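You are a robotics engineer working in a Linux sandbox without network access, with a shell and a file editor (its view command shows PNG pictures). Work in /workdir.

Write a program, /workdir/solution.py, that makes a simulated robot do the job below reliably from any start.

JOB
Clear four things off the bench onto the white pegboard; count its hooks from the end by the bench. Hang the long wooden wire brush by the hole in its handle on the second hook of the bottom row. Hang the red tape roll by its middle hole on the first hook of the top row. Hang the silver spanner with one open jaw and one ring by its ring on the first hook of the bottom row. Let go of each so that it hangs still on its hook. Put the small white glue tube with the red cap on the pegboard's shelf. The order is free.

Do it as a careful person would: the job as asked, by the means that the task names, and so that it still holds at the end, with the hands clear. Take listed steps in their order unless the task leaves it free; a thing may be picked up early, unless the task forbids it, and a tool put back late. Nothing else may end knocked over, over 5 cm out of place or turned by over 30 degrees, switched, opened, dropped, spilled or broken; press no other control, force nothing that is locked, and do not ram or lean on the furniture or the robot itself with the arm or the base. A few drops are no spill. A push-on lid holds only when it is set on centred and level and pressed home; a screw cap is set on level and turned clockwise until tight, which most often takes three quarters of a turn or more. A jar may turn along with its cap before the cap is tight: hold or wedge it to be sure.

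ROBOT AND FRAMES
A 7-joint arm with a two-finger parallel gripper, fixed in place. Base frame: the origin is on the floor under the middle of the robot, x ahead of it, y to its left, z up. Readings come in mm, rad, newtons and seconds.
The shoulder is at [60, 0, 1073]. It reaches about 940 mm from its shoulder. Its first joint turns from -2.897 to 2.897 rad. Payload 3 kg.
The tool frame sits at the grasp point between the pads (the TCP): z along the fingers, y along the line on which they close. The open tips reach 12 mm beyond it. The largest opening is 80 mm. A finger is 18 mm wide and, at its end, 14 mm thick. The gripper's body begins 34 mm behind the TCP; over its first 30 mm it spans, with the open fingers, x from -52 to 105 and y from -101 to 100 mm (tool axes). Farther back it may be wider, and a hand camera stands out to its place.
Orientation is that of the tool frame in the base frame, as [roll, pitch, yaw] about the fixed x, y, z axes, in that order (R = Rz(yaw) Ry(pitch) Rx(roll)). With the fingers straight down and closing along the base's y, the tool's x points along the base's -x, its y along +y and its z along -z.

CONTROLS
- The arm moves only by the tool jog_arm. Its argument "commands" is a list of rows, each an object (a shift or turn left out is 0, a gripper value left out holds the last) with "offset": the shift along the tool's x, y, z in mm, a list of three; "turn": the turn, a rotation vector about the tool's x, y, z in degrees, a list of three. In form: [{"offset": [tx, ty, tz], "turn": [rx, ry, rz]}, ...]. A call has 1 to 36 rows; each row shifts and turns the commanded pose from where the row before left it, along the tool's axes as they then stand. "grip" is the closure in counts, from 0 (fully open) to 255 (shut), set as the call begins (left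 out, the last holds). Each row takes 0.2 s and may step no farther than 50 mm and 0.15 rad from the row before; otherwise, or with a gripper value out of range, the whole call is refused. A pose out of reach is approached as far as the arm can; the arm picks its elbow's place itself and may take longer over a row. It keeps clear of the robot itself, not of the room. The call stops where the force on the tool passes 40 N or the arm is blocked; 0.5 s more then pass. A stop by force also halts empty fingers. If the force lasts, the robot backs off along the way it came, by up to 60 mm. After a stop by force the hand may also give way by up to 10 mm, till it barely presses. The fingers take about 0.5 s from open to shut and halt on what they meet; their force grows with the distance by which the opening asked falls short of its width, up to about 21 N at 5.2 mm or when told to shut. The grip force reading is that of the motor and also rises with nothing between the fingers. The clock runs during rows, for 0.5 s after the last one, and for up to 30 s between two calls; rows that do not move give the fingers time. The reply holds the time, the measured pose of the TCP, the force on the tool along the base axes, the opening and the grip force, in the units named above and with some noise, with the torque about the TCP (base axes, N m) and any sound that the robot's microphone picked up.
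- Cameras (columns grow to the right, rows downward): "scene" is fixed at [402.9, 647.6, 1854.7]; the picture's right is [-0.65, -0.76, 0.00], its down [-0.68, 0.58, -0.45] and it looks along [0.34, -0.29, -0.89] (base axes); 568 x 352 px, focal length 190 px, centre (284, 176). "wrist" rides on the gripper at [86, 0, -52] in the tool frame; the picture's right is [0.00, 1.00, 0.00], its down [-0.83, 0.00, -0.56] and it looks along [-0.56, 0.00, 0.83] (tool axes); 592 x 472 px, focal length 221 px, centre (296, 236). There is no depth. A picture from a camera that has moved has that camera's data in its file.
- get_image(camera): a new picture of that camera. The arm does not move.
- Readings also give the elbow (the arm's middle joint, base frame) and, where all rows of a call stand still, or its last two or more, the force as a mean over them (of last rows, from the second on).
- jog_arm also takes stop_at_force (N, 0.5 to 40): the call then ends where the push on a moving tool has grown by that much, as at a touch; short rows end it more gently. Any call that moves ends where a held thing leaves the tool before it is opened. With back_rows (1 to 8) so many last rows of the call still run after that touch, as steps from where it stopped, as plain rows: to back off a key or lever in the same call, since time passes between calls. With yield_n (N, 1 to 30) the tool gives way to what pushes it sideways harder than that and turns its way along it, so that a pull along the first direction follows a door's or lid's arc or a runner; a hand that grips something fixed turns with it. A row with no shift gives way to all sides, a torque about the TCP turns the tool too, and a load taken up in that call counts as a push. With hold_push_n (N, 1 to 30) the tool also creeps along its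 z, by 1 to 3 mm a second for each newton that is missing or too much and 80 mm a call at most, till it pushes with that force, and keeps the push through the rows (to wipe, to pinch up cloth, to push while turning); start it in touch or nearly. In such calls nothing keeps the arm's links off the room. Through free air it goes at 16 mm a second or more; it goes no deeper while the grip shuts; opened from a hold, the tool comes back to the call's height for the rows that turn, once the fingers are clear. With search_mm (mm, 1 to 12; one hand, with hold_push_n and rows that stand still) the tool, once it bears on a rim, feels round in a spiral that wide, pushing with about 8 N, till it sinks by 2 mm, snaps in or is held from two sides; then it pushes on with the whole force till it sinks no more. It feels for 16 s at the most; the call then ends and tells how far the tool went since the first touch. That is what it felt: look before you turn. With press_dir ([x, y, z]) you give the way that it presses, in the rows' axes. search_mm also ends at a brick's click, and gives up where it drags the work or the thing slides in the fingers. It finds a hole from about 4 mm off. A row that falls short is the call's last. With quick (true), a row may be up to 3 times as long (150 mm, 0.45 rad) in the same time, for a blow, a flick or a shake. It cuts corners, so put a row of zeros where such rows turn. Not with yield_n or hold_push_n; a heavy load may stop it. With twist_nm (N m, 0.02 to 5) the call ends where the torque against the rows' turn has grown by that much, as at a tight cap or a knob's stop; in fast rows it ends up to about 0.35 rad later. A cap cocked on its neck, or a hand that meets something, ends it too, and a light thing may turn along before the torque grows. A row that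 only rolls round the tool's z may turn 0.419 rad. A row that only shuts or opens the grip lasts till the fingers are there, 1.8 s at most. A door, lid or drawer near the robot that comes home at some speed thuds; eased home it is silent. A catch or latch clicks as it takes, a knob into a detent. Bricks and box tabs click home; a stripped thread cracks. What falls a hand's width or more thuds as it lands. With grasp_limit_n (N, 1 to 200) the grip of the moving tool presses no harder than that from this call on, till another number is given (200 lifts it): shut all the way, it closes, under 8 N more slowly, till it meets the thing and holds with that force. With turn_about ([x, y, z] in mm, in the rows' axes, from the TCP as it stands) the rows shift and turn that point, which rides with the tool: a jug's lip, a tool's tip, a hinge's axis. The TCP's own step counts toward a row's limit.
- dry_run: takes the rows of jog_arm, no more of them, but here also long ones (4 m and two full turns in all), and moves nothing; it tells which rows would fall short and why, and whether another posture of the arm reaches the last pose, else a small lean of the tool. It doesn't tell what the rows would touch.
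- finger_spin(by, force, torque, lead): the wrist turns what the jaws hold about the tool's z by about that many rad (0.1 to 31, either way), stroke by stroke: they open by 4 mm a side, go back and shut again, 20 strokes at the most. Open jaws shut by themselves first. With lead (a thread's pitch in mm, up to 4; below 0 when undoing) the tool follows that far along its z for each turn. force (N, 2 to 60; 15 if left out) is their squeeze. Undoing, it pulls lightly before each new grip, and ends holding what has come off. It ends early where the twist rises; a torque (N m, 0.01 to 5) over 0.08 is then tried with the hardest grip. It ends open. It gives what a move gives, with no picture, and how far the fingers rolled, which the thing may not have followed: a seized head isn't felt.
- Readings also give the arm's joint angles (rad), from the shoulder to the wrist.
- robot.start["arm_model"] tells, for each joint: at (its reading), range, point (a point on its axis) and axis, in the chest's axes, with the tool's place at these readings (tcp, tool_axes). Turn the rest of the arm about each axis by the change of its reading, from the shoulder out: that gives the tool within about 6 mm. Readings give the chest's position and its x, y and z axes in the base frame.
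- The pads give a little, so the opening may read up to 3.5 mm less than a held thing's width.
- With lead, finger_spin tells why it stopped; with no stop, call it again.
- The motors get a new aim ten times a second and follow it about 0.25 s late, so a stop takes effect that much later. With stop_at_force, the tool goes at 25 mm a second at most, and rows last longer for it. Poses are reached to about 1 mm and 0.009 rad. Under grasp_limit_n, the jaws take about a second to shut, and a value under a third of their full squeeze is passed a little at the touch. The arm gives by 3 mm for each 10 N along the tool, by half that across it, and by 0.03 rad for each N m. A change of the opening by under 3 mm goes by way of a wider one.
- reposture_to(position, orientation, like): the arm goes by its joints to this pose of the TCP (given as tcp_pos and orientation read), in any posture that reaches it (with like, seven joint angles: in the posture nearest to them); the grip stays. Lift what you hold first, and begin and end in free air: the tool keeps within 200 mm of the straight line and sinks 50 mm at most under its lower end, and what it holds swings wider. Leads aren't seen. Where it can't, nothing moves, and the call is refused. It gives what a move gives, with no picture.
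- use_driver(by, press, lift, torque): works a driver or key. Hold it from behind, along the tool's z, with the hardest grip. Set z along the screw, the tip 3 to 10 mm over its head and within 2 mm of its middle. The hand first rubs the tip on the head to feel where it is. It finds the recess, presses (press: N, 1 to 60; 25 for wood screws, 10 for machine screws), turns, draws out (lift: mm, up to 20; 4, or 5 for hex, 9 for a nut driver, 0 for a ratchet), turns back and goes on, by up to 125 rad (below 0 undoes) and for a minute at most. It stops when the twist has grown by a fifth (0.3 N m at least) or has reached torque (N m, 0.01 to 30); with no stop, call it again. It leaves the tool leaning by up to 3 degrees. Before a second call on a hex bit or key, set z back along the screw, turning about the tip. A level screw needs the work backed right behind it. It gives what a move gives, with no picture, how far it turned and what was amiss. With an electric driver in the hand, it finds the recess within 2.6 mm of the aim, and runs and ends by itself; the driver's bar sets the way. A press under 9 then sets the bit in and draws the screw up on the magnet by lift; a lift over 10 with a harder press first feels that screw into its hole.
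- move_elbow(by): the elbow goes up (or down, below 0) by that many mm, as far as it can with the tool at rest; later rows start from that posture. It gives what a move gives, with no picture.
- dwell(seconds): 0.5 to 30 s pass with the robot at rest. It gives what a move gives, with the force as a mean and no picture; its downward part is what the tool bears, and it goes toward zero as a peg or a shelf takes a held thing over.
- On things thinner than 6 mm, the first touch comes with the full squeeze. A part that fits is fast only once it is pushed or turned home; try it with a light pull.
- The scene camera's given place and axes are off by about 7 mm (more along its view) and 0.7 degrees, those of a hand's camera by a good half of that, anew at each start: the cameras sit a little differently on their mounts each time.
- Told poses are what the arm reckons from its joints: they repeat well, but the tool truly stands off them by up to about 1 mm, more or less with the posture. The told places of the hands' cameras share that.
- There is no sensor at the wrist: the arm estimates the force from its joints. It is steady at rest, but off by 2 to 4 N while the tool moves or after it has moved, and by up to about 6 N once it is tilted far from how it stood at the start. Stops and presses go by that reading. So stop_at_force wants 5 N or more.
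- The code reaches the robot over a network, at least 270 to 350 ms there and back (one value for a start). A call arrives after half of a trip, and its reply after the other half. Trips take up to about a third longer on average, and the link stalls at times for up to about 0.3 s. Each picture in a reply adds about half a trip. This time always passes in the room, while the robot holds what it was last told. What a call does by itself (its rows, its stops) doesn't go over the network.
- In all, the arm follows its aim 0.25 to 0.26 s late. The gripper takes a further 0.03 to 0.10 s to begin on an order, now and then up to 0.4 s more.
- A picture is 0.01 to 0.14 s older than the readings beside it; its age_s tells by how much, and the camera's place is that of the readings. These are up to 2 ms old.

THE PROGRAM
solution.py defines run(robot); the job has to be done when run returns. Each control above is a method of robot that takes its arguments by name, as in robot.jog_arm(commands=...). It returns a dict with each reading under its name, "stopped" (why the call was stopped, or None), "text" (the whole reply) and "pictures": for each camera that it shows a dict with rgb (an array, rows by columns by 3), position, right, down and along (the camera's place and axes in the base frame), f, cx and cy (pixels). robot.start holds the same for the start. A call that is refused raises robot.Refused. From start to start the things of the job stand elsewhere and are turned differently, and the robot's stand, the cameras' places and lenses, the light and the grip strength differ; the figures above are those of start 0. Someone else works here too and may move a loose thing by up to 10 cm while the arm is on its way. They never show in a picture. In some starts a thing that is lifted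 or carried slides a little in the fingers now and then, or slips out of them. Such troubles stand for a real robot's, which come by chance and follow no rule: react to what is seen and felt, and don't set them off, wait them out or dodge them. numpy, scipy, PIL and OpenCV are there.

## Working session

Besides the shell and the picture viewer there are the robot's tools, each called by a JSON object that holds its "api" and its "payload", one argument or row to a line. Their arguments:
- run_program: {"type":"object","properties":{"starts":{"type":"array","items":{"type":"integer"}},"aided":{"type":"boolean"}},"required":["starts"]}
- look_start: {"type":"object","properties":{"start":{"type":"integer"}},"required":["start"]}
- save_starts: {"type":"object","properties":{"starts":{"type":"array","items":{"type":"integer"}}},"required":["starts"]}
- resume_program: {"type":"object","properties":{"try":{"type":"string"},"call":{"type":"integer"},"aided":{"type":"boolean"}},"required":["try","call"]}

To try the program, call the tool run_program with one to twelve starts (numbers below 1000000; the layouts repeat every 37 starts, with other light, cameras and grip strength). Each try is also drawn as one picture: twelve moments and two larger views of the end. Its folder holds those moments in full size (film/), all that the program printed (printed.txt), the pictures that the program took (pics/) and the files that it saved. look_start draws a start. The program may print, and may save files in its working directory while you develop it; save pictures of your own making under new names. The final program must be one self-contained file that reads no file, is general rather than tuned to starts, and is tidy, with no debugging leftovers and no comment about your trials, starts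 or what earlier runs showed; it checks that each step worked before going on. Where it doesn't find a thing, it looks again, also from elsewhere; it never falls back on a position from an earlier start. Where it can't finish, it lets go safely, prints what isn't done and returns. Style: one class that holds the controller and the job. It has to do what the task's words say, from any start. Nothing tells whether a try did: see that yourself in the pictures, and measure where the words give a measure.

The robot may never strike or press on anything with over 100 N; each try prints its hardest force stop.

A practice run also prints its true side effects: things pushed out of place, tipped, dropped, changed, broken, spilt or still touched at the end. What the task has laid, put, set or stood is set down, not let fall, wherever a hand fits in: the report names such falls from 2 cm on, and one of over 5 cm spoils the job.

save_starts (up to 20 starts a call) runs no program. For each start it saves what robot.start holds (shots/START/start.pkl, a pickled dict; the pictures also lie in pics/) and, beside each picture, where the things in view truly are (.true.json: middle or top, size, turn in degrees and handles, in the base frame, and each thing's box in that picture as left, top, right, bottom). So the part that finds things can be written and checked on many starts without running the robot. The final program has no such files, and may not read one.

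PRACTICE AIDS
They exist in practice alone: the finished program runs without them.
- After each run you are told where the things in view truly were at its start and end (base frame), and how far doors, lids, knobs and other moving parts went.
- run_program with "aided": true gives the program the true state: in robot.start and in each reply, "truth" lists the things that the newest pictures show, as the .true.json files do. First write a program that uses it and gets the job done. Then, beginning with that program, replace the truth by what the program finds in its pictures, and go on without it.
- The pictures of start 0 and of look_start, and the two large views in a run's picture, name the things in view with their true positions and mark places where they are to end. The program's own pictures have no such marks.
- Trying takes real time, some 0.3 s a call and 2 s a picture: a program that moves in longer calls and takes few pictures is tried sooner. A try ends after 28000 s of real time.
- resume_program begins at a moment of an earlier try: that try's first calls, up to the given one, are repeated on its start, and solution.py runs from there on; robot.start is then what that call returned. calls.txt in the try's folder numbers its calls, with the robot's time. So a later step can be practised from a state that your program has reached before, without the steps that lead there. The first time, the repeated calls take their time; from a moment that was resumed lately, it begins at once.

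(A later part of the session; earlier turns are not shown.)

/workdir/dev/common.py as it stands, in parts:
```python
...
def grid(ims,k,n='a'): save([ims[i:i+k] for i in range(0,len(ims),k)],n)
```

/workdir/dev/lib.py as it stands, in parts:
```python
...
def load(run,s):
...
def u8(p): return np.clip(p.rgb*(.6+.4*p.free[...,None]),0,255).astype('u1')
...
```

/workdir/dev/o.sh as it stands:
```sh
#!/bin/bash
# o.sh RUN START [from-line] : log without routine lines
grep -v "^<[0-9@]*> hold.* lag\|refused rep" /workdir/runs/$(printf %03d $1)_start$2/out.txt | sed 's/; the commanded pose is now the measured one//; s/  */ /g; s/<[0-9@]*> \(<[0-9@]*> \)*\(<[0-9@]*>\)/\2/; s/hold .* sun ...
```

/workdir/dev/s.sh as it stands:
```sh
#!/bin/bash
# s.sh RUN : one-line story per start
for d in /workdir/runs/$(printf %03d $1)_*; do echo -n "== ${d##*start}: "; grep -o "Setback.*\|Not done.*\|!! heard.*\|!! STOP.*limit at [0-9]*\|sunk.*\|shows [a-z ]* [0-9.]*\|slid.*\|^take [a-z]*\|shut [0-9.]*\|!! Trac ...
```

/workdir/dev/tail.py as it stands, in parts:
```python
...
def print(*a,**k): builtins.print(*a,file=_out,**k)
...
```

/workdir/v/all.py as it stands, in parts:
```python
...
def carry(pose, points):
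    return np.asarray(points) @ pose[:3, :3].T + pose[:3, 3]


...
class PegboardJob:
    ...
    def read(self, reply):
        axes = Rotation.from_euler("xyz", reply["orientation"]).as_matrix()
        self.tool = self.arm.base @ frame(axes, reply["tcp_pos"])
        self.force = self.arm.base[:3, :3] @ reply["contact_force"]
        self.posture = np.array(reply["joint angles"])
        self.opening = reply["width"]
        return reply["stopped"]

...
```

```bash
cd /workdir && cat dev/lib.py dev/c.py dev/h.py; ls runs | tail -12; ls runs/024_start31; dev/o.sh 24 31 | cut -c1-250
```

```text
import os;os.environ['OMP_NUM_THREADS']=os.environ['OPENBLAS_NUM_THREADS']='1'
import sys,glob;sys.path.insert(0,'/workdir/dev')
from common import *
_src=''.join(open(f).read() for f in sorted(glob.glob('/workdir/src/[1-8]*.py')));open('/workdir/v/all.py','w').write(_src);exec(compile(_src,'/workdir/v/all.py','exec'))
np.set_printoptions(suppress=True,precision=2,linewidth=190)
def true_base(s):
    R,t=room(s);return shift(-759.6,-194.2,0)@inverse(frame(R,t))
def load(run,s):
    d=f'/workdir/runs/{run:03d}_start{s}';L=pickle.load(open(d+'/log.pkl','rb'))
    fs=sorted(glob.glob(d+'/pics/*wrist.png'),key=lambda f:int(f.split('/')[-1].split('_')[0]));fs=fs[len(fs)-len(L['log']):]
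    class R: pass
    def pic(k):
        j=PegboardJob.__new__(PegboardJob);j.robot=R();o=L['log'][k];j.mount=L['mount'];j.mount_error=np.eye(4);j.arm=Arm(L['base'],0,0,0,0,0);C=o['tool']@L['mount'];j.opening=o['opening'];j.tool=L['base']@o['tool']
        m=dict(f=L.get('f',221),cx=296,cy=236,right=C[:3,0],down=C[:3,1],along=C[:3,2],position=C[:3,3])
        j.robot.get_image=lambda camera:dict(pictures=dict(wrist=dict(rgb=np.array(Image.open(fs[k]).convert('RGB')),**m)))
        return j.look()
    L['pic']=pic;L['n']=len(fs);L['fs']=fs;return L
NAMES=dict(brush=('wire brush',20),spanner=('spanner',4),tape=('insulating tape roll',9),tube=('glue tube',6))
def true_pose(s,n):
    t=truth(s%37)[NAMES[n][0]];return true_base(s)@shift(*t['centre'][:2],820)@turn(Z,t['yaw']+180*(n!='tube'))
def u8(p): return np.clip(p.rgb*(.6+.4*p.free[...,None]),0,255).astype('u1')
TH=dict(brush=BRUSH,spanner=SPANNER,tape=TAPE,tube=TUBE);DEBUG=0
def draw(p,th,pose,sc=3,pad=15):
    px=project(p,carry(pose,th.outline(carry(inverse(pose),p.pose[:3,3]))[0]));k=(px>0).all(1)&(px<(592,472)).all(1)
    if not k.any(): return np.zeros((9,9,3),'u1')
    px=px[k];lo=np.maximum(px.min(0)-pad,0).astype(int);hi=(px.max(0)+pad).astype(int)
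    im=cv2.resize(u8(p)[lo[1]:hi[1],lo[0]:hi[0]],None,fx=sc,fy=sc,interpolation=cv2.INTER_CUBIC)
    for q in px: cv2.circle(im,tuple(((q-lo+.5)*sc).astype(int)),0 if sc<3 else 1,(0,255,0),-1)
    return im
def offline(s):
    class R: pass
    r=R();r.start=start(s);j=PegboardJob(r);B=true_base(s);j.enter_room([B[0,3],B[1,3],heading(B[:3,0])]);j.boxes=FIXED_BOXES
    P=[Prong(-65.1,1297,50.3),Prong(-87.3,1297,50.3),Prong(-330.2,1297,75.6),Prong(-76.2,1500.2,85.5),Prong(-254,1500.2,85.5)]
    j.prongs={SPANNER.name:P[0],BRUSH.name:P[2],TAPE.name:P[3]}
    for p in P:
        a,b,c=on_prongs(p,[0,TIP_LENGTH,TIP_LENGTH+p.length]);j.rods+=[(a,b,2.2),(b,c,2.2)]
    j.lying={TH[n].name:true_pose(s,n) for n in TH}
    return j
exec(open('/workdir/dev/lib.py').read())
run,s,a,b=map(int,sys.argv[1:5]);L=pickle.load(open(f'/workdir/runs/{run:03d}_start{s}/log.pkl','rb'));j=offline(s%37);j.lying={}
for n,(name,k,o) in enumerate(L['calls']):
    if a<=n<=b and name not in('dwell','get_image'):
        if isinstance(o,str): print(n,'REFUSED',np.array(k.get('like')),o[:150]);continue
        q=np.array(o['joint angles']);j.opening=o['width']
        print(n,name[:3],round(o['time_s']),q,('dq %.2f'%norm(q-k['like'])) if 'like' in k else '',carry(L['base'],o['tcp_pos']).round(),j.route_gaps(q[None]).ravel().round(),'F',(L['base'][:3,:3]@o['contact_force']).round(),(o['stopped'] or '')[:50],np.array(k['like']) if o['stopped'] and 'like' in k else '')
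# h.py run start k1,k2..  : in-hand fits
exec(open('/workdir/dev/lib.py').read())
L=load(int(sys.argv[1]),int(sys.argv[2]));ims=[]
for k in eval(sys.argv[3]):
    o=L['log'][k];o2=L['log'][min(k+1,L['n']-1)];p=L['pic'](k);im=u8(p)
    if o['thing']:
        th=THINGS[o['thing']];pose=L['base']@o['tool']@o2['held']
        for q in project(p,carry(pose,th.outline(carry(inverse(pose),p.pose[:3,3]))[0])): cv2.circle(im,tuple(np.clip(q+.5,-9,999).astype(int).tolist()),0,(0,255,0),-1)
        t=[x for x in (o['truth'] or []) if th.name in x['name']]
        print(k,o['opening'],'true',t and carry(inverse(o['tool']),t[0]['centre']),'fit',carry(o2['held'],(0,0,[v[1] for v in NAMES.values() if th.name in v[0]][0])))
    ims.append(im[:430,100:492])
grid(ims,4)
022_start9
023_start3
024_start11
024_start13
024_start14
024_start15
024_start16
024_start2
024_start29
024_start30
024_start31
024_start63
calls.txt
film
film.png
log.pkl
out.txt
pics
printed.txt
solution.py
<8@50> 1296/-65:1.40 1296/-87:1.27 1296/-330:1.84 1500/-76:1.94 1500/-254:1.88 board [-759.8 -244.52 44.95 1444.13] [ 3.54 -1.08 8.47 0. 0. -0.01] 0.18128165971435806 [ -
<11@63> glue tube 0.75/0.89 0.24/0.60 tape roll 0.70/0.80 0.70/0.79 wire brush 0.80/0.71 0.66/0.58 spanner 0.86/0.75 0.79/0.64 
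take glue tube [-340.61 343.24] [ 9. 0. -16.45 -0.68 0. -3.07] <12@68> still glue 0.73 [ 0.83 -1.02 0.02] <13@70> still glue 0.7 [ 1.55 -0.48 0.22] 
down [-0.54 0.08 -0.24] [-1.2 -0.78 1.5 ] shut 17.1 [-0.92 -0.78 1.1 ]
[74] !! STOP reposture_to the held thing left the tool
[74] !! heard: thud
Setback: the held thing left the tool
[76] !! STOP reposture_to the held thing left the tool
<15@83> glue tube 0.46/0.54 0.46/0.55 tape roll 0.67/0.81 0.67/0.82 wire brush 0.80/0.71 0.66/0.57 spanner 0.85/0.80 0.82/0.63 
take tape roll [-274.97 372.34] [ 0. 0. -16.21 -0.21 -0.21 -1.56] <16@89> still tape 0.69 [ 0.49 1. -0.12] <17@91> still tape 0.31 [ 0.67 -0.41 0.03] tape roll 0.28/0.66 
<20@103> glue tube 0.31/0.59 0.19/0.56 tape roll 0.64/0.82 0.63/0.82 wire brush 0.80/0.71 0.66/0.58 spanner 0.87/0.77 0.79/0.61 <21@106> <22@109> <23@112> <24@116> glue t
take wire brush [-623.91 336.51] [-33. 0. -24.3 0. 0. 0. ] <25@123> still wire 0.85 [-1.96 -0.64 0.23] <26@125> still wire 0.77 [0.09 0.35 0.56] 
down [-0.84 -0.11 -0.2 ] [-0.28 -0.71 1.9 ] shut 29.3 [0.28 0.42 1.9 ]
[130] !! heard: thud
[131] !! STOP reposture_to the held thing left the tool
Setback: the held thing left the tool
<29@144> glue tube 0.32/0.61 0.19/0.47 tape roll 0.63/0.84 0.62/0.83 wire brush 0.77/0.83 0.62/0.61 spanner 0.87/0.76 0.79/0.64 <30@147> <31@150> <32@153> <33@157> glue t
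take wire brush [-431.05 245.32] [-33. 0. -24.3 0. 0. 0. ] <34@162> still wire 0.9 [-0.81 0.18 0.04] <35@164> still wire 0.87 [ 0.16 -0.06 0.37] 
down [-0.14 -0.02 -0.1 ] [-0. -0.14 0.8 ] shut 29.3 [-0. -0.14 0.4 ]
<49@200> sunk wire brush -0.8241811723563661
<50@203> shows wire brush 0.96 [ 0.9 -1.37 -3.15 -0. -0.03 0. ]
<53@219> glue tube 0.31/0.55 0.19/0.49 tape roll 0.61/0.80 0.61/0.80 spanner 0.87/0.75 0.79/0.63 <54@222> <55@225> <56@228> <57@232> glue tube 0.29/0.58 0.19/0.45 
take spanner [-62.07 318.51] [-44. 0. -13.1 0. 0. 0. ] <58@241> still span 0.66 [-1.64 -0.5 0.06] <59@243> still span 0.73 [-2.07 -0.12 0.04] 
down [ 0.35 0.21 -0.2 ] [-0.57 -0.71 0.6 ] shut 16.7 [-0.35 -0.64 0.7 ]
slid 16.7
<62@261> glue tube 0.32/0.48 0.19/0.44 tape roll 0.63/0.81 0.63/0.82 spanner 0.53/0.93 0.45/0.51 <63@264> <64@267> <65@270> <66@274> glue tube 0.31/0.58 0.19/0.43 
take spanner [-200.63 137.33] [27. 0. -2. 0. 0. 0.] <67@279> still span 0.71 [ 1.56 -0.25 -0.13] <68@281> still span 0.71 [-0.18 0.56 -0.32] 
down [-0.15 -0.24 0. ] [-0.64 0.07 0.4 ] shut 12.2 [-0.28 -0.28 0.1 ]
<82@315> sunk spanner -0.21114551713964325
<83@318> shows spanner 0.69 [ 0.2 0.09 -0.45 0.03 -0.01 0. ]
<86@334> glue tube 0.31/0.60 0.19/0.50 tape roll 0.63/0.80 0.61/0.80 <87@337> <88@340> <89@343> <90@347> glue tube 0.31/0.59 0.19/0.45 <91@348> red 0
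<92@356> red 0
<93@362> red 0
<94@367> red 0
<97@383> glue tube 0.33/0.57 0.19/0.50 tape roll 0.66/0.79 0.65/0.79 <98@386> <99@389> <100@392> <101@396> glue tube 0.30/0.59 0.20/0.54 <102@397> red 0
<103@405> red 0
<104@412> red 0
<105@417> red 0
<106@425> shows wire brush 0.9 [ 0.12 -0.7 -3.79 0.03 0.01 -0.01]
<107@426> shows spanner 0.77 [-2.61 1.77 -3.07 -0.16 0.08 0.07]
Not done: the glue tube is not on the pegboard.
Not done: the tape roll is not on the pegboard.
```

View /workdir/runs/024_start31/film.png

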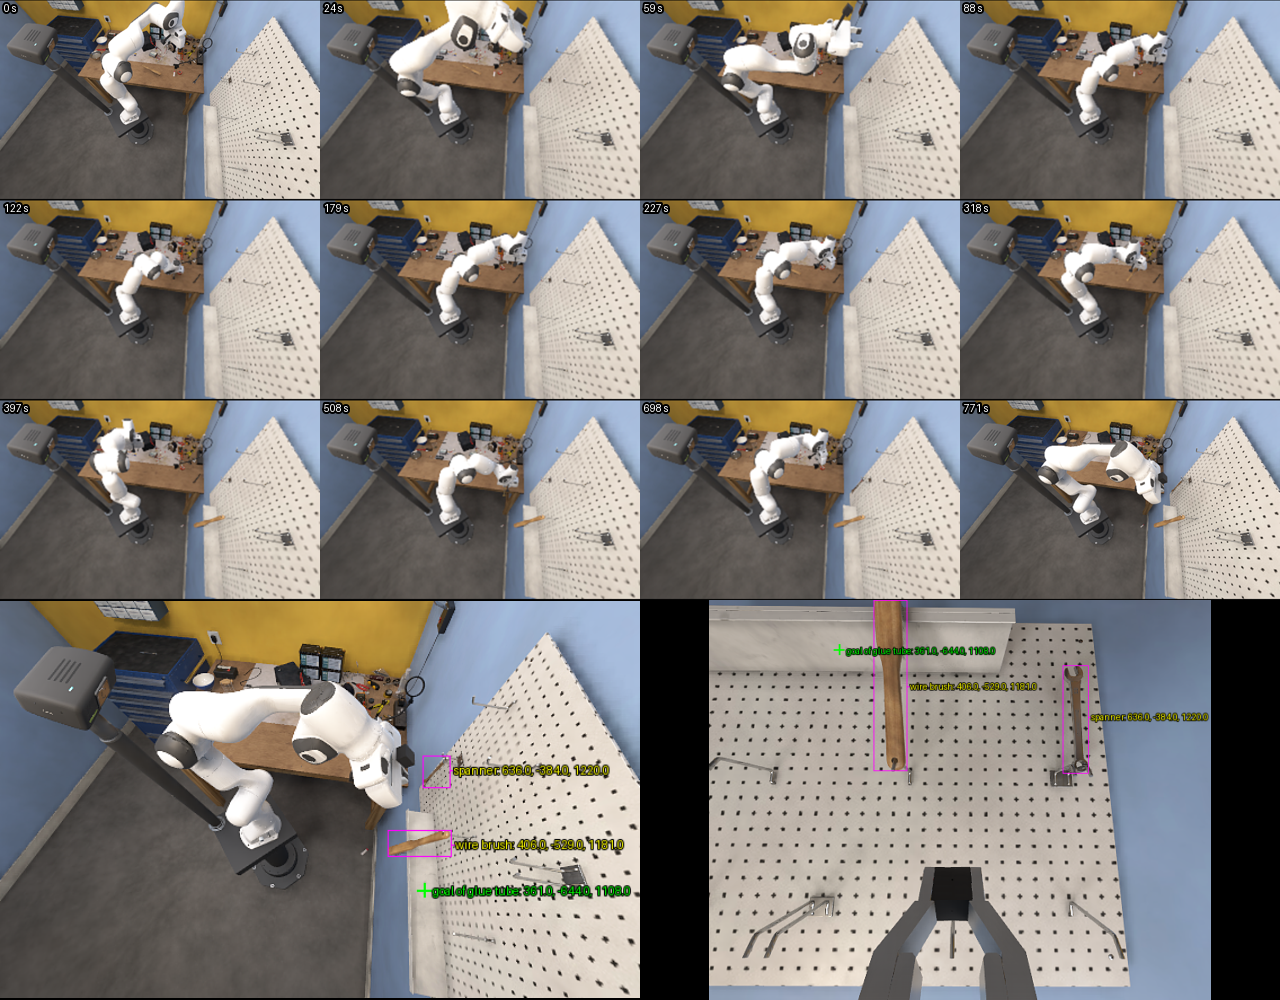

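```bash
cd /workdir && python dev/c.py 24 31 68 95; python dev/h.py 24 31 '(13,14,16,17,18,19,20,21)'
```

```text
69 jog 122 [-0.13  0.55  0.32  2.02  0.4   0.26 -1.03]  [-339.  341.  864.] [149.  30. 457.] F [0. 0. 1.]  
71 jog 125 [-0.1   0.64  0.31  1.97  0.38  0.23 -1.02]  [-339.  355.  837.] [131.   2. 459.] F [-1. -1.  2.]  
72 jog 127 [-0.1   0.64  0.31  1.97  0.38  0.23 -1.02]  [-339.  355.  837.] [131.   2. 459.] F [-1. -1.  1.]  
73 jog 130 [-0.2   0.38  0.35  2.11  0.42  0.35 -1.04]  [-339.  315.  923.] [153.  88. 450.] F [-0.  0.  1.]  
74 rep 134 [-0.62 -0.07  0.09  2.21  0.27  0.55 -0.92] dq 0.20 [-142.  -40. 1111.] [112.  72. 427.] F [-1. -2.  1.] the held thing left the tool; the commanded pose i [-0.76 -0.07  0.23  2.21  0.28  0.56 -0.93]
76 rep 137 [-0.62 -0.07  0.09  2.21  0.27  0.55 -0.92] dq 0.71 [-142.  -40. 1110.] [113.  73. 427.] F [-1.  0.  0.] the held thing left the tool; the commanded pose i [-0.41  0.2   0.13  1.77  0.09  0.95 -0.87]
77 rep 139 [-0.43 -0.06  0.26  2.11  0.14  0.85 -0.76] dq 0.03 [-255.  141. 1105.] [155. 182. 411.] F [ 0. -1.  2.]  
78 rep 141 [-0.24 -0.03  0.42  2.    0.01  1.16 -0.61] dq 0.06 [-409.  250. 1110.] [155. 264. 393.] F [-0. -1.  0.]  
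81 rep 146 [-0.03 -0.35  0.57  2.28  0.21  1.17 -0.36] dq 0.04 [-629.  250. 1110.] [ 81. 267. 327.] F [-1. -0.  2.]  
84 jog 161 [-0.03 -0.35  0.57  2.28  0.21  1.16 -0.36]  [-630.  250. 1110.] [ 81. 267. 327.] F [-1. -1.  0.]  
85 rep 163 [-0.08 -0.02  0.47  2.04  0.17  1.07 -0.67] dq 0.01 [-526.  321. 1093.] [155. 230. 396.] F [0. 0. 0.]  
86 rep 165 [-0.15  0.31  0.4   1.81  0.13  0.96 -0.99] dq 0.02 [-395.  359. 1032.] [154. 134. 454.] F [-0. -0.  2.]  
87 rep 166 [-0.2   0.64  0.31  1.58  0.08  0.86 -1.3 ] dq 0.02 [-263.  351.  928.] [127.  17. 471.] F [ 0. -0.  1.]  
90 jog 170 [-0.17  0.74  0.29  1.57  0.06  0.77 -1.29]  [-270.  363.  872.] [ 87.   9. 480.] F [-1.  0.  1.]  
93 jog 178 [-0.22  0.58  0.32  1.58  0.09  0.92 -1.3 ]  [-259.  342.  964.] [148.  38. 465.] F [-1. -0.  0.]  
94 rep 179 [-0.17  0.46  0.13  1.33 -0.06  1.35 -0.83] dq 0.00 [-190.  250. 1110.] [151. 107. 445.] F [-1. -0.  0.]  
```

View /workdir/v/a.png

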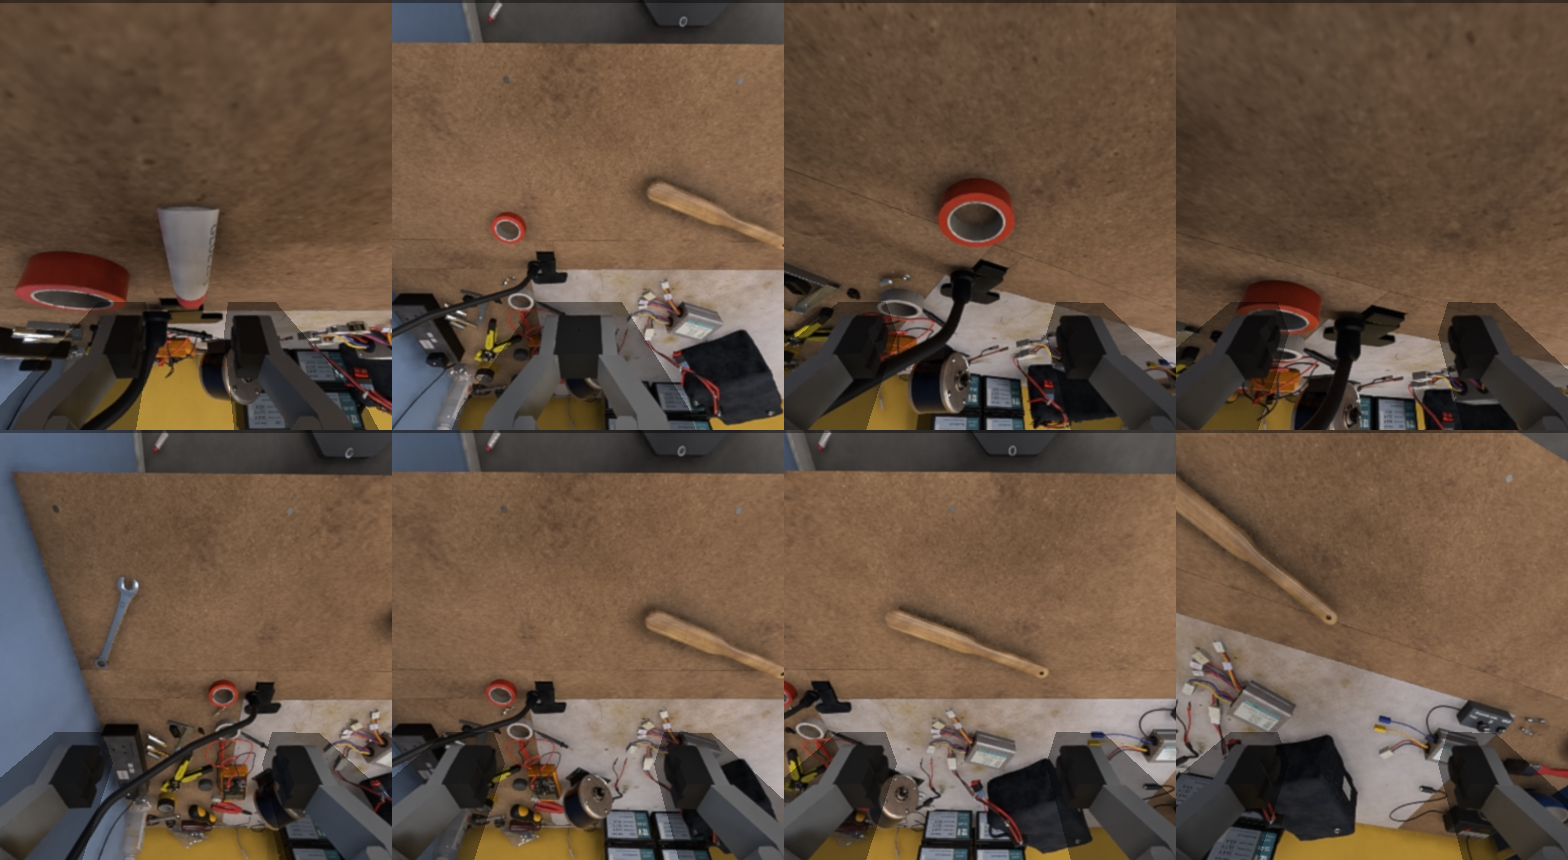

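```bash
cd /workdir && cat > dev/slips.py <<'E'
exec(open('/workdir/dev/lib.py').read())
for d in sorted(glob.glob('/workdir/runs/*')):
    if int(d.split('/')[-1][:3])<int(sys.argv[1]): continue
    try: L=pickle.load(open(d+'/log.pkl','rb'));C=L['calls']
    except Exception: continue
    prev=None
    for n,(name,k,o) in enumerate(C):
        if isinstance(o,str) or 'width' not in o: continue
        if prev and prev[1]['width']>5 and o['width']<3 and 'grip' not in k:
            th=[l for l in L['log'] if l['call']<=n][-1]
            g=max(i for i in range(n) if 'grip' in C[i][1])
            print(d.split('/')[-1],n,name[:3],'w',prev[1]['width'],'since grip %.1f..%.1f'%(prev[1]['time_s']-C[g][2]['time_s'],o['time_s']-C[g][2]['time_s']),carry(L['base'],prev[1]['tcp_pos']).round(),carry(L['base'],o['tcp_pos']).round())
        prev=n,o
E
python dev/slips.py 10; grep -c "not where it was" runs/02[1-4]*/out.txt | tr '\n' ' '; python - <<'E'
import sys;sys.argv=['']
exec(open('/workdir/dev/lib.py').read())
L=load(24,31)
for k in (13,14,15,18,19):
    print(k,[(t['name'],carry(L['base'],t['centre']).round()) for t in L['log'][k]['truth'] if 'centre' in t])
E
```

```text
024_start11 118 rep w 53.5 since grip 2.4..6.1 [-272.  269.  930.] [-257.  265. 1022.]
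024_start11 217 rep w 30.0 since grip 2.4..3.6 [-541.  337.  940.] [-540.  337.  940.]
024_start2 307 jog w 12.5 since grip 0.0..2.6 [-199.  107.  822.] [-200.  107.  912.]
024_start29 116 rep w 53.4 since grip 2.4..6.3 [-211.  359.  928.] [-130.  279. 1194.]
024_start30 73 jog w 17.8 since grip 0.0..2.2 [-630.  336.  837.] [-656.  334.  895.]
024_start31 74 rep w 17.1 since grip 2.7..6.8 [-339.  315.  923.] [-142.  -40. 1111.]
024_start31 130 rep w 29.3 since grip 5.3..7.3 [-509.  291. 1036.] [-435.  229. 1124.]
024_start63 256 jog w 13.1 since grip 0.0..2.9 [-97. 275. 834.] [-113.  261.  838.]
runs/021_start10/out.txt:0 runs/021_start23/out.txt:0 runs/021_start26/out.txt:0 runs/021_start3/out.txt:0 runs/021_start4/out.txt:0 runs/021_start5/out.txt:0 runs/021_start8/out.txt:0 runs/021_start9/out.txt:0 runs/022_start9/out.txt:0 runs/023_start3/out.txt:0 runs/024_start11/out.txt:1 runs/024_start13/out.txt:0 runs/024_start14/out.txt:1 runs/024_start15/out.txt:0 runs/024_start16/out.txt:0 runs/024_start2/out.txt:1 runs/024_start29/out.txt:2 runs/024_start30/out.txt:0 runs/024_start31/out.txt:1 runs/024_start63/out.txt:0 13 [('wire brush', array([-621.,  336.,  840.])), ('insulating tape roll', array([-274.,  372.,  829.])), ('spanner', array([-61., 316., 824.])), ('glue tube', array([-339.,  343.,  826.])), ('black test probe', array([-339.,  604.,  826.])), ('cable clip', array([-208.,  570.,  824.])), ('throttle connector', array([-574.,  512.,  825.])), ('charge connector', array([-546.,  544.,  826.])), ('fuse holder', array([-149.,  566.,  827.])), ('key switch connector', array([-536.,  566.,  824.])), ('steel bracket', array([-146.,  589.,  827.])), ('brake connector', array([-538.,  583.,  825.]))]
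14 [('wire brush', array([-621.,  336.,  840.])), ('insulating tape roll', array([-274.,  372.,  829.])), ('spanner', array([-61., 316., 824.])), ('glue tube', array([-60., -62.,   6.])), ('socket adapter', array([-240.,  507.,  825.])), ('throttle connector', array([-574.,  512.,  825.])), ('charge connector', array([-546.,  544.,  826.])), ('magnifier lens', array([ -59.,  504., 1149.])), ('double-sided tape roll', array([-265.,  558.,  828.])), ('key switch connector', array([-536.,  566.,  824.])), ('wire name flag', array([-588.,  547.,  827.]))]
15 [('wire brush', array([-621.,  336.,  840.])), ('insulating tape roll', array([-274.,  372.,  829.])), ('spanner', array([-61., 316., 824.])), ('glue tube', array([-60., -62.,   6.])), ('throttle connector', array([-574.,  512.,  825.])), ('wire name flag', array([-588.,  547.,  827.])), ('charge connector', array([-546.,  544.,  826.])), ('blue lock wire', array([-582.,  576.,  833.])), ('red lock wire', array([-581.,  578.,  832.])), ('key switch connector', array([-536.,  566.,  824.])), ('brake connector', array([-538.,  583.,  825.]))]
18 [('wire brush', array([-621.,  336.,  840.])), ('insulating tape roll', array([-247.,  452.,  829.])), ('spanner', array([-61., 316., 824.])), ('glue tube', array([-60., -62.,   6.])), ('magnifier lens', array([ -59.,  504., 1149.])), ('socket adapter', array([-240.,  507.,  825.])), ('double-sided tape roll', array([-265.,  558.,  828.])), ('fuse holder', array([-149.,  566.,  827.])), ('cable clip', array([-208.,  570.,  824.])), ('steel bracket', array([-146.,  589.,  827.]))]
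19 [('wire brush', array([-621.,  336.,  840.])), ('insulating tape roll', array([-247.,  452.,  829.])), ('spanner', array([-61., 316., 824.])), ('glue tube', array([-60., -62.,   6.])), ('throttle connector', array([-574.,  512.,  825.])), ('socket adapter', array([-240.,  507.,  825.])), ('charge connector', array([-546.,  544.,  826.])), ('magnifier lens', array([ -59.,  504., 1149.])), ('double-sided tape roll', array([-265.,  558.,  828.])), ('key switch connector', array([-536.,  566.,  824.])), ('wire name flag', array([-588.,  547.,  827.]))]
```

```bash
cd /workdir && dev/s.sh 24 | cut -c1-700; dev/o.sh 24 30 | grep -B3 -A3 STOP
```

```text
== 11: glue|shut 18.2|sunk -0.44|tape|shut 53.5|!! heard: thud|Setback: the held thing left the tool|tape|Setback: the tape roll is not where it was|tape|shut 54.1|sunk 0.19|ok 0.75|wire|shut 29.4|!! heard: thud|Setback: the held thing left the tool|wire|shut 29.4|sunk -0.10|ok 0.87|spanner|shut 11.9|slid 11.9|spanner|shut 12.5|sunk -0.49|ok 0.78|ok 0.83|ok 0.91|ok 0.73|
== 13: glue|shut 18.2|sunk -2.36|tape|shut 54.0|sunk 0.96|ok 0.73|wire|shut 29.6|sunk -0.08|ok 0.96|spanner|shut 16.0|slid 15.9|spanner|shut 12.5|sunk -0.64|ok 0.78|ok 0.82|ok 0.9|ok 0.74|
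== 14: tape|Setback: the tape roll is not where it was|tape|shut 53.5|sunk 0.97|ok 0.7|wire|shut 29.5|sunk -0.29|ok 0.88|glue|shut 16.8|slid 16.8|glue|shut 17.5|sunk -1.60|spanner|shut 13.1|slid 13.1|spanner|shut 12.4|sunk -1.28|ok 0.76|ok 0.8|ok 0.89|ok 0.71|
== 15: glue|shut 17.7|sunk -0.30|tape|shut 54.7|sunk 0.98|ok 0.75|wire|shut 29.4|sunk -0.58|ok 0.96|spanner|shut 13.1|slid 13.1|spanner|shut 12.2|sunk -0.43|ok 0.71|ok 0.81|ok 0.91|ok 0.76|
== 16: glue|shut 17.9|sunk 0.21|tape|shut 54.7|sunk 1.35|ok 0.77|wire|shut 29.6|sunk -1.13|ok 0.96|spanner|shut 12.9|slid 12.9|spanner|shut 12.2|sunk -0.86|ok 0.78|ok 0.83|ok 0.92|ok 0.72|
== 2: tape|Setback: the tape roll is not where it was|tape|shut 55.0|sunk 1.21|ok 0.74|wire|shut 29.8|sunk -0.22|ok 0.96|glue|shut 18.9|slid 18.9|glue|shut 17.9|sunk -0.65|spanner|shut 13.8|slid 13.4|spanner|shut 12.5|Setback: the held thing left the tool|spanner|shut 12.5|sunk -0.15|ok 0.75|ok 0.79|ok 0.9|ok 0.72|
== 29: glue|shut 18.3|sunk -0.46|tape|shut 53.4|!! heard: thud|Setback: the held thing left the tool|tape|Setback: the tape roll is not where it was|tape|Setback: the tape roll is not where it was|wire|shut 29.6|sunk -1.55|ok 0.92|tape|shut 55.0|sunk 0.56|ok 0.79|spanner|spanner|shut 13.3|slid 13.3|spanner|shut 12.5|sunk -0.81|ok 0.74|ok 0.89|ok 0.82|ok 0.7|
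== 30: glue|shut 17.8|Setback: the held thing left the tool|glue|shut 17.9|sunk -0.34|tape|shut 53.3|sunk 0.38|ok 0.76|wire|shut 29.8|sunk -1.01|ok 0.97|spanner|shut 13.1|slid 13.1|!! STOP jog_arm F 40|spanner|shut 12.4|sunk -0.42|ok 0.67|ok 0.84|ok 0.92|ok 0.76|
== 31: glue|shut 17.1|!! heard: thud|Setback: the held thing left the tool|tape|Setback: the tape roll is not where it was|wire|shut 29.3|!! heard: thud|Setback: the held thing left the tool|wire|shut 29.3|sunk -0.82|ok 0.96|spanner|shut 16.7|slid 16.7|spanner|shut 12.2|sunk -0.21|ok 0.69|ok 0.9|ok 0.77|Not done: the glue tube is not on the pegboard.|Not done: the tape roll is not on the pegboard.|
== 63: glue|shut 17.5|sunk -2.15|wire|shut 29.4|sunk -0.30|ok 0.98|tape|shut 53.4|slid 53.4|tape|shut 53.6|sunk 1.02|ok 0.74|spanner|shut 13.1|Setback: the held thing left the tool|spanner|shut 12.9|slid 12.9|spanner|shut 12.3|sunk -0.25|ok 0.72|ok 0.9|ok 0.8|ok 0.75|
<11@62> glue tube 0.77/0.89 0.34/0.53 tape roll 0.68/0.84 0.67/0.84 wire brush 0.75/0.82 0.65/0.52 spanner 0.92/0.87 0.82/0.63 
take glue tube [-621.38 336.76] [ 9. 0. -16.45 -0. -0.44 -0. ] <12@68> still glue 0.8 [-0.46 -0.09 0.03] <13@70> still glue 0.66 [0.23 0.13 0.1 ] 
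down [-0.58 0.61 0.22] [-0.9 -0.3 -0.3] shut 17.8 [-0.6 -0.3 0.2]
[73] !! STOP jog_arm stopped in row 7: the held thing left the tool
Setback: stopped in row 7: the held thing left the tool
<16@86> glue tube 0.76/0.92 0.31/0.56 tape roll 0.67/0.81 0.67/0.83 wire brush 0.75/0.80 0.65/0.53 spanner 0.93/0.85 0.81/0.65 
take glue tube [-612.23 337.48] [ 9. 0. -16.45 -0. -0.44 -0. ] <17@92> still glue 0.81 [0.56 0.05 0.05] <18@94> still glue 0.64 [-4.55 -0.09 0.06] 
--
take spanner [-100.95 217.6 ] [ -8. 0. -13.1 0. 0. 0. ] <56@236> still span 0.77 [ 0.87 1. -0.05] <57@238> still span 0.67 [ 0.5 -0.13 -0.04] 
down [0.67 0.06 0.1 ] [-0.6 0.9 1.7] shut 13.1 [-0.4 0. 1.7]
slid 13.1
[243] !! STOP jog_arm stopped in row 1: the force on the tool passed its limit at 40 N (the readings are from after the stop)
<60@255> spanner 0.54/0.73 0.47/0.59 
take spanner [-201.23 139.24] [32. 0. -2. 0. 0. 0.] <61@260> still span 0.72 [ 1.65 0.88 -0.08] <62@262> still span 0.69 [ 0.01 0.6 -0.21] 
down [-0.21 0.45 -0.1 ] [0.2 0.7 1.7] shut 12.4 [ 0.2 -0.2 1.5]
```

```bash
cd /workdir && python dev/c.py 24 30 239 247; python dev/c.py 24 16 225 250 | grep jog | tail -8;  W=200 dev/o.sh 24 29 | sed -n 8,24p
```

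```text
239 jog 416 [ 0.83  0.98  0.18  1.19 -0.18  0.99 -1.46]  [-105.  222.  833.] [ 75.  -0. 472.] F [-1.  1.  2.]  
240 jog 418 [ 0.83  0.98  0.18  1.19 -0.18  0.99 -1.46]  [-105.  222.  833.] [ 76.  -0. 472.] F [-0.  0.  2.]  
241 jog 422 [ 0.97  0.6   0.02  1.85 -0.02  0.7  -0.56]  [-200.  145.  837.] [145.   4. 468.] F [-1.  1.  1.]  
242 jog 424 [ 0.97  0.61  0.02  1.84 -0.02  0.69 -0.56]  [-200.  146.  832.] [143.  -2. 468.] F [-2. -1.  5.]  
243 jog 425 [ 0.97  0.61  0.03  1.84 -0.02  0.69 -0.56]  [-199.  146.  832.] [144.  -1. 468.] F [-1. -0.  2.] stopped in row 1: the force on the tool passed its 
244 jog 428 [ 0.95  0.45  0.04  1.83 -0.02  0.87 -0.57]  [-198.  145.  930.] [150.  95. 454.] F [-1.  0. -0.]  
246 rep 431 [ 0.98  0.56  0.06  1.42 -0.03  1.17 -0.53] dq 0.03 [-183.  214. 1016.] [147. 100. 448.] F [-0.  1.  1.]  
247 rep 433 [ 1.01  0.67  0.08  1.   -0.04  1.48 -0.49] dq 0.05 [-190.  250. 1110.] [142. 106. 423.] F [-1.  1.  0.]  
225 jog 413 [ 0.61  0.5   0.11  2.05 -0.09  0.59 -0.79]  [-200.  146.  832.] [145.  -0. 457.] F [-3. -1.  4.]  
226 jog 415 [ 0.61  0.5   0.11  2.05 -0.09  0.59 -0.79]  [-200.  146.  832.] [145.  -0. 457.] F [-1.  1. -0.]  
227 jog 418 [ 0.58  0.32  0.14  2.04 -0.06  0.78 -0.81]  [-200.  146.  927.] [154.  94. 439.] F [ 0.  0. -0.]  
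239 jog 437 [ 0.95 -0.22  0.55  2.18  0.13  1.15 -0.13]  [-630.  250. 1110.] [ 71. 270. 349.] F [-2. -0. -0.]  
244 jog 446 [ 0.51  0.41  0.15  2.15 -0.1   0.59 -0.86]  [-200.  105.  849.] [152.  20. 435.] F [-2. -1. -1.]  
246 jog 450 [ 0.52  0.47  0.14  2.15 -0.12  0.53 -0.84]  [-200.  105.  822.] [135.   7. 441.] F [-2. -1.  0.]  
247 jog 451 [ 0.52  0.47  0.14  2.15 -0.12  0.53 -0.84]  [-200.  105.  822.] [135.   6. 441.] F [-1. -0. -0.]  
248 jog 454 [ 0.48  0.27  0.18  2.15 -0.07  0.73 -0.87]  [-201.  105.  917.] [155.  85. 422.] F [-1. -0. -1.]  
sunk glue tube -0.46390340987363743
<14@90> red 350
<17@105> tape roll 0.66/0.81 0.66/0.81 wire brush 0.67/0.70 0.54/0.54 spanner 0.88/0.86 0.80/0.62 
take tape roll [-203.02 383.41] [ 0. 0. -16.21 0.27 -0.16 2.08] <18@110> still tape 0.71 [-0.46 -0.35 -0.07] <19@112> still tape 0.65 [-0.04 0.44 -0.7 ] 
down [ 0.15 -0.27 -0.34] [-1.3 2.3 0.3] shut 53.4 [-0.81 2.6 0.2 ]
[116] !! STOP reposture_to the held thing left the tool
[116] !! heard: thud
Setback: the held thing left the tool
<22@128> tape roll 0.71/0.79 0.70/0.78 wire brush 0.67/0.70 0.54/0.57 spanner 0.84/0.85 0.84/0.61 
take tape roll [-101.5 340.47] [ 0. 0. -16.21 0.34 -0.09 2.6 ] <23@134> still tape 0.55 [1.62 0.52 0.02] <24@136> still tape 0.39 [-2.29 -0.19 0.01] tape roll 0.52/0.36 0.52/0.35 Setback: the tape rol
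<27@149> tape roll 0.72/0.79 0.71/0.79 wire brush 0.67/0.69 0.54/0.55 spanner 0.84/0.85 0.83/0.63 
take tape roll [-101.7 341.01] [ 0. 0. -16.21 0.34 -0.09 2.6 ] <28@155> still tape 0.55 [ 1.88 -0.75 0.05] <29@157> still tape 0.38 [-4.22 -1.03 -0.18] tape roll 0.57/0.37 0.57/0.38 Setback: the tape 
<32@170> tape roll 0.72/0.78 0.71/0.77 wire brush 0.67/0.70 0.53/0.57 spanner 0.84/0.85 0.83/0.64 
take wire brush [-612.53 334.95] [-33. 0. -24.3 0. 0. 0. ] <33@177> still wire 0.75 [-3.58 -0.77 0.11] <34@179> still wire 0.64 [-0.09 -0.3 0.16] 
down [ 0.61 -0.6 -0.8 ] [-0.6 2. -0.5] shut 29.6 [-0.8 1.6 -0.9]
!! MISS 0.6084435317515173
<48@216> sunk wire brush -1.554489146513379
```

```bash
cd /workdir && python - <<'E'
import sys;sys.argv=['']
exec(open('/workdir/dev/lib.py').read())
L=load(24,29);ims=[u8(L['pic'](k))[:430,100:492] for k in (20,23,24)]
print([(t['name'],carry(L['base'],t['centre']).round()) for t in L['log'][20]['truth'] if 'centre' in t][:3])
L=load(24,30);ims+=[u8(L['pic'](k))[:430,100:492] for k in (58,)]
for n in (241,242,243,244): print(L['calls'][n][2])
grid(ims,4)
E
```

```text
[('wire brush', array([-612.,  333.,  840.])), ('insulating tape roll', array([-102.,  340.,  832.])), ('spanner', array([-73., 257., 824.]))]
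{'stopped': None, 'time_s': 422.5, 'tcp_pos': [409.3, 539.9, 837.0], 'orientation': [3.138, 0.0, -1.569], 'contact_force': [-1.3, 1.3, 0.6], 'torque': [0.08, 0.05, 0.11], 'width': 13.1, 'grasp_force': 30.0, 'joint angles': [0.974, 0.602, 0.024, 1.847, -0.017, 0.696, -0.565], 'elbow': [196.9, 204.8, 1286.9], "joints allow a turn about the tool's z of": [3.142, -3.665], 'chest position': [0.1, -0.1, 1072.9], 'chest axes': [[1.0, 0.0, 0.0], [0.0, 1.0, 0.0], [0.0, 0.0, 1.0]], 'truth': [{'name': 'wire brush', 'centre': [511.0, 71.0, 1181.0], 'size': [266.0, 30.0, 40.0], 'yaw': 170.0, 'tilt': 71, 'foot_top_z': [1049.0, 1314.0], 'handles': [[524.0, 66.0, 1257.0]]}, {'name': 'bottom second pegboard hook', 'top': [559.0, 64.0, 1303.0], 'size': [6.0, 38.0], 'yaw': -90.0}, {'name': 'insulating tape roll', 'centre': [546.0, 318.0, 1489.0], 'size': [56.0, 56.0, 18.0], 'yaw': 101.0, 'tilt': 87, 'foot_top_z': [1455.0, 1523.0]}, {'name': 'top left pegboard hook', 'top': [553.0, 318.0, 1507.0], 'size': [6.0, 42.0], 'yaw': -90.0}, {'name': 'spanner', 'centre': [409.0, 532.0, 828.0], 'size': [174.0, 30.0, 9.0], 'yaw': 91.0, 'tilt': 0, 'foot_top_z': [823.0, 833.0], 'handles': [[409.0, 533.0, 828.0]]}, {'name': 'bottom left pegboard hook', 'top': [576.0, 318.0, 1302.0], 'size': [6.0, 25.0], 'yaw': -90.0}, {'name': 'glue tube', 'centre': [557.0, -76.0, 1114.0], 'size': [72.0, 22.0, 17.0], 'yaw': -180.0, 'tilt': 9, 'foot_top_z': [1101.0, 1128.0]}, {'name': 'pegboard shelf', 'top': [560.0, -50.0, 1108.0], 'size': [532.0, 90.0], 'yaw': -90.0}, {'name': 'double-sided tape roll', 'centre': [344.0, 953.0, 828.0], 'size': [55.0, 55.0, 16.0], 'yaw': 0.0, 'tilt': 0, 'foot_top_z': [820.0, 836.0]}, {'name': 'steel bracket', 'centre': [463.0, 983.0, 827.0], 'size': [92.0, 61.0, 14.0], 'yaw': -112.0, 'tilt':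 0, 'foot_top_z': [820.0, 834.0]}]}
{'stopped': None, 'time_s': 424.2, 'tcp_pos': [409.4, 540.7, 831.9], 'orientation': [3.138, 0.002, -1.569], 'contact_force': [-1.7, -1.3, 5.1], 'torque': [0.27, 0.05, 0.08], 'width': 13.1, 'grasp_force': 30.0, 'joint angles': [0.972, 0.613, 0.024, 1.845, -0.017, 0.686, -0.565], 'elbow': [199.1, 207.1, 1284.1], "joints allow a turn about the tool's z of": [3.142, -3.665], 'chest position': [-0.0, -0.2, 1072.9], 'chest axes': [[1.0, 0.0, 0.0001], [0.0, 1.0, 0.0001], [-0.0001, -0.0001, 1.0]], 'truth': [{'name': 'wire brush', 'centre': [511.0, 71.0, 1181.0], 'size': [266.0, 30.0, 40.0], 'yaw': 170.0, 'tilt': 71, 'foot_top_z': [1049.0, 1314.0], 'handles': [[524.0, 66.0, 1257.0]]}, {'name': 'bottom second pegboard hook', 'top': [559.0, 64.0, 1303.0], 'size': [6.0, 38.0], 'yaw': -90.0}, {'name': 'insulating tape roll', 'centre': [546.0, 318.0, 1489.0], 'size': [56.0, 56.0, 18.0], 'yaw': 101.0, 'tilt': 87, 'foot_top_z': [1455.0, 1523.0]}, {'name': 'top left pegboard hook', 'top': [553.0, 318.0, 1507.0], 'size': [6.0, 42.0], 'yaw': -90.0}, {'name': 'spanner', 'centre': [409.0, 533.0, 823.0], 'size': [174.0, 30.0, 9.0], 'yaw': 91.0, 'tilt': 0, 'foot_top_z': [818.0, 827.0], 'handles': [[410.0, 533.0, 823.0]]}, {'name': 'bottom left pegboard hook', 'top': [576.0, 318.0, 1302.0], 'size': [6.0, 25.0], 'yaw': -90.0}, {'name': 'glue tube', 'centre': [557.0, -76.0, 1114.0], 'size': [72.0, 22.0, 17.0], 'yaw': -180.0, 'tilt': 9, 'foot_top_z': [1101.0, 1128.0]}, {'name': 'pegboard shelf', 'top': [560.0, -50.0, 1108.0], 'size': [532.0, 90.0], 'yaw': -90.0}, {'name': 'double-sided tape roll', 'centre': [344.0, 953.0, 828.0], 'size': [55.0, 55.0, 16.0], 'yaw': 0.0, 'tilt': 0, 'foot_top_z': [820.0, 836.0]}, {'name': 'steel bracket', 'centre': [463.0, 983.0, 827.0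], 'size': [92.0, 61.0, 14.0], 'yaw': -112.0, 'tilt': 0, 'foot_top_z': [820.0, 834.0]}]}
{'stopped': 'stopped in row 1: the force on the tool passed its limit at 40 N (the readings are from after the stop); the commanded pose is now the measured one', 'time_s': 425.3, 'tcp_pos': [410.3, 540.7, 832.1], 'orientation': [3.138, 0.002, -1.569], 'contact_force': [-1.0, -0.5, 1.9], 'mean force': [-1.59, -1.64, 8.18], 'torque': [0.24, -0.04, 0.01], 'width': 21.1, 'grasp_force': 0.1, 'joint angles': [0.972, 0.613, 0.026, 1.843, -0.017, 0.686, -0.565], 'elbow': [199.1, 207.1, 1284.1], "joints allow a turn about the tool's z of": [3.142, -3.665], 'chest position': [0.1, -0.1, 1072.9], 'chest axes': [[1.0, 0.0, 0.0], [0.0, 1.0, 0.0], [0.0, 0.0, 1.0]], 'stops so far': '1, the hardest at 40 N', 'stopped in row 1': 'the force on the tool passed its limit at 40 N (the readings are from after the stop); the commanded pose is now the measured one', 'truth': [{'name': 'wire brush', 'centre': [511.0, 71.0, 1181.0], 'size': [266.0, 30.0, 40.0], 'yaw': 170.0, 'tilt': 71, 'foot_top_z': [1049.0, 1314.0], 'handles': [[524.0, 66.0, 1257.0]]}, {'name': 'bottom second pegboard hook', 'top': [559.0, 64.0, 1303.0], 'size': [6.0, 38.0], 'yaw': -90.0}, {'name': 'insulating tape roll', 'centre': [546.0, 318.0, 1489.0], 'size': [56.0, 56.0, 18.0], 'yaw': 101.0, 'tilt': 87, 'foot_top_z': [1455.0, 1523.0]}, {'name': 'top left pegboard hook', 'top': [553.0, 318.0, 1507.0], 'size': [6.0, 42.0], 'yaw': -90.0}, {'name': 'spanner', 'centre': [409.0, 533.0, 822.0], 'size': [174.0, 30.0, 9.0], 'yaw': 91.0, 'tilt': 0, 'foot_top_z': [817.0, 828.0], 'handles': [[410.0, 533.0, 822.0]]}, {'name': 'bottom left pegboard hook', 'top': [576.0, 318.0, 1302.0], 'size': [6.0, 25.0], 'yaw': -90.0}, {'name': 'glue tube', 'centre':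 [557.0, -76.0, 1114.0], 'size': [72.0, 22.0, 17.0], 'yaw': -180.0, 'tilt': 9, 'foot_top_z': [1101.0, 1128.0]}, {'name': 'pegboard shelf', 'top': [560.0, -50.0, 1108.0], 'size': [532.0, 90.0], 'yaw': -90.0}, {'name': 'double-sided tape roll', 'centre': [344.0, 953.0, 828.0], 'size': [55.0, 55.0, 16.0], 'yaw': 0.0, 'tilt': 0, 'foot_top_z': [820.0, 836.0]}, {'name': 'steel bracket', 'centre': [463.0, 983.0, 827.0], 'size': [92.0, 61.0, 14.0], 'yaw': -112.0, 'tilt': 0, 'foot_top_z': [820.0, 834.0]}]}
{'stopped': None, 'time_s': 427.6, 'tcp_pos': [411.5, 540.2, 929.5], 'orientation': [3.138, 0.002, -1.569], 'contact_force': [-0.7, 0.2, -0.4], 'torque': [0.23, 0.15, -0.01], 'width': 21.1, 'grasp_force': 0.1, 'joint angles': [0.955, 0.447, 0.042, 1.831, -0.019, 0.866, -0.567], 'elbow': [178.9, 174.1, 1322.9], "joints allow a turn about the tool's z of": [3.142, -3.665], 'chest position': [0.1, -0.1, 1072.9], 'chest axes': [[1.0, 0.0, 0.0], [0.0, 1.0, 0.0], [0.0, 0.0, 1.0]], 'stops so far': '1, the hardest at 40 N', 'truth': [{'name': 'wire brush', 'centre': [511.0, 71.0, 1181.0], 'size': [266.0, 30.0, 40.0], 'yaw': 170.0, 'tilt': 71, 'foot_top_z': [1049.0, 1314.0], 'handles': [[524.0, 66.0, 1257.0]]}, {'name': 'bottom second pegboard hook', 'top': [559.0, 64.0, 1303.0], 'size': [6.0, 38.0], 'yaw': -90.0}, {'name': 'insulating tape roll', 'centre': [546.0, 318.0, 1489.0], 'size': [56.0, 56.0, 18.0], 'yaw': 101.0, 'tilt': 87, 'foot_top_z': [1455.0, 1523.0]}, {'name': 'top left pegboard hook', 'top': [553.0, 318.0, 1507.0], 'size': [6.0, 42.0], 'yaw': -90.0}, {'name': 'spanner', 'centre': [409.0, 533.0, 822.0], 'size': [174.0, 30.0, 9.0], 'yaw': 91.0, 'tilt': 0, 'foot_top_z': [817.0, 828.0], 'handles': [[410.0, 533.0, 822.0]]}, {'name': 'bottom left pegboard hook', 'top': [576.0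, 318.0, 1302.0], 'size': [6.0, 25.0], 'yaw': -90.0}, {'name': 'glue tube', 'centre': [557.0, -76.0, 1114.0], 'size': [72.0, 22.0, 17.0], 'yaw': -180.0, 'tilt': 9, 'foot_top_z': [1101.0, 1128.0]}, {'name': 'pegboard shelf', 'top': [560.0, -50.0, 1108.0], 'size': [532.0, 90.0], 'yaw': -90.0}, {'name': 'double-sided tape roll', 'centre': [344.0, 953.0, 828.0], 'size': [55.0, 55.0, 16.0], 'yaw': 0.0, 'tilt': 0, 'foot_top_z': [820.0, 836.0]}, {'name': 'magnifier lens', 'centre': [550.0, 899.0, 1149.0], 'handles': [[550.0, 925.0, 1186.0]], 'moves': 'turns', 'axis': [-1.0, 0.0, 0.0], 'pivot': [550.0, 861.0, 1095.0], 'now': 0.0, 'shut_open': [0.0, 55.0]}]}
```

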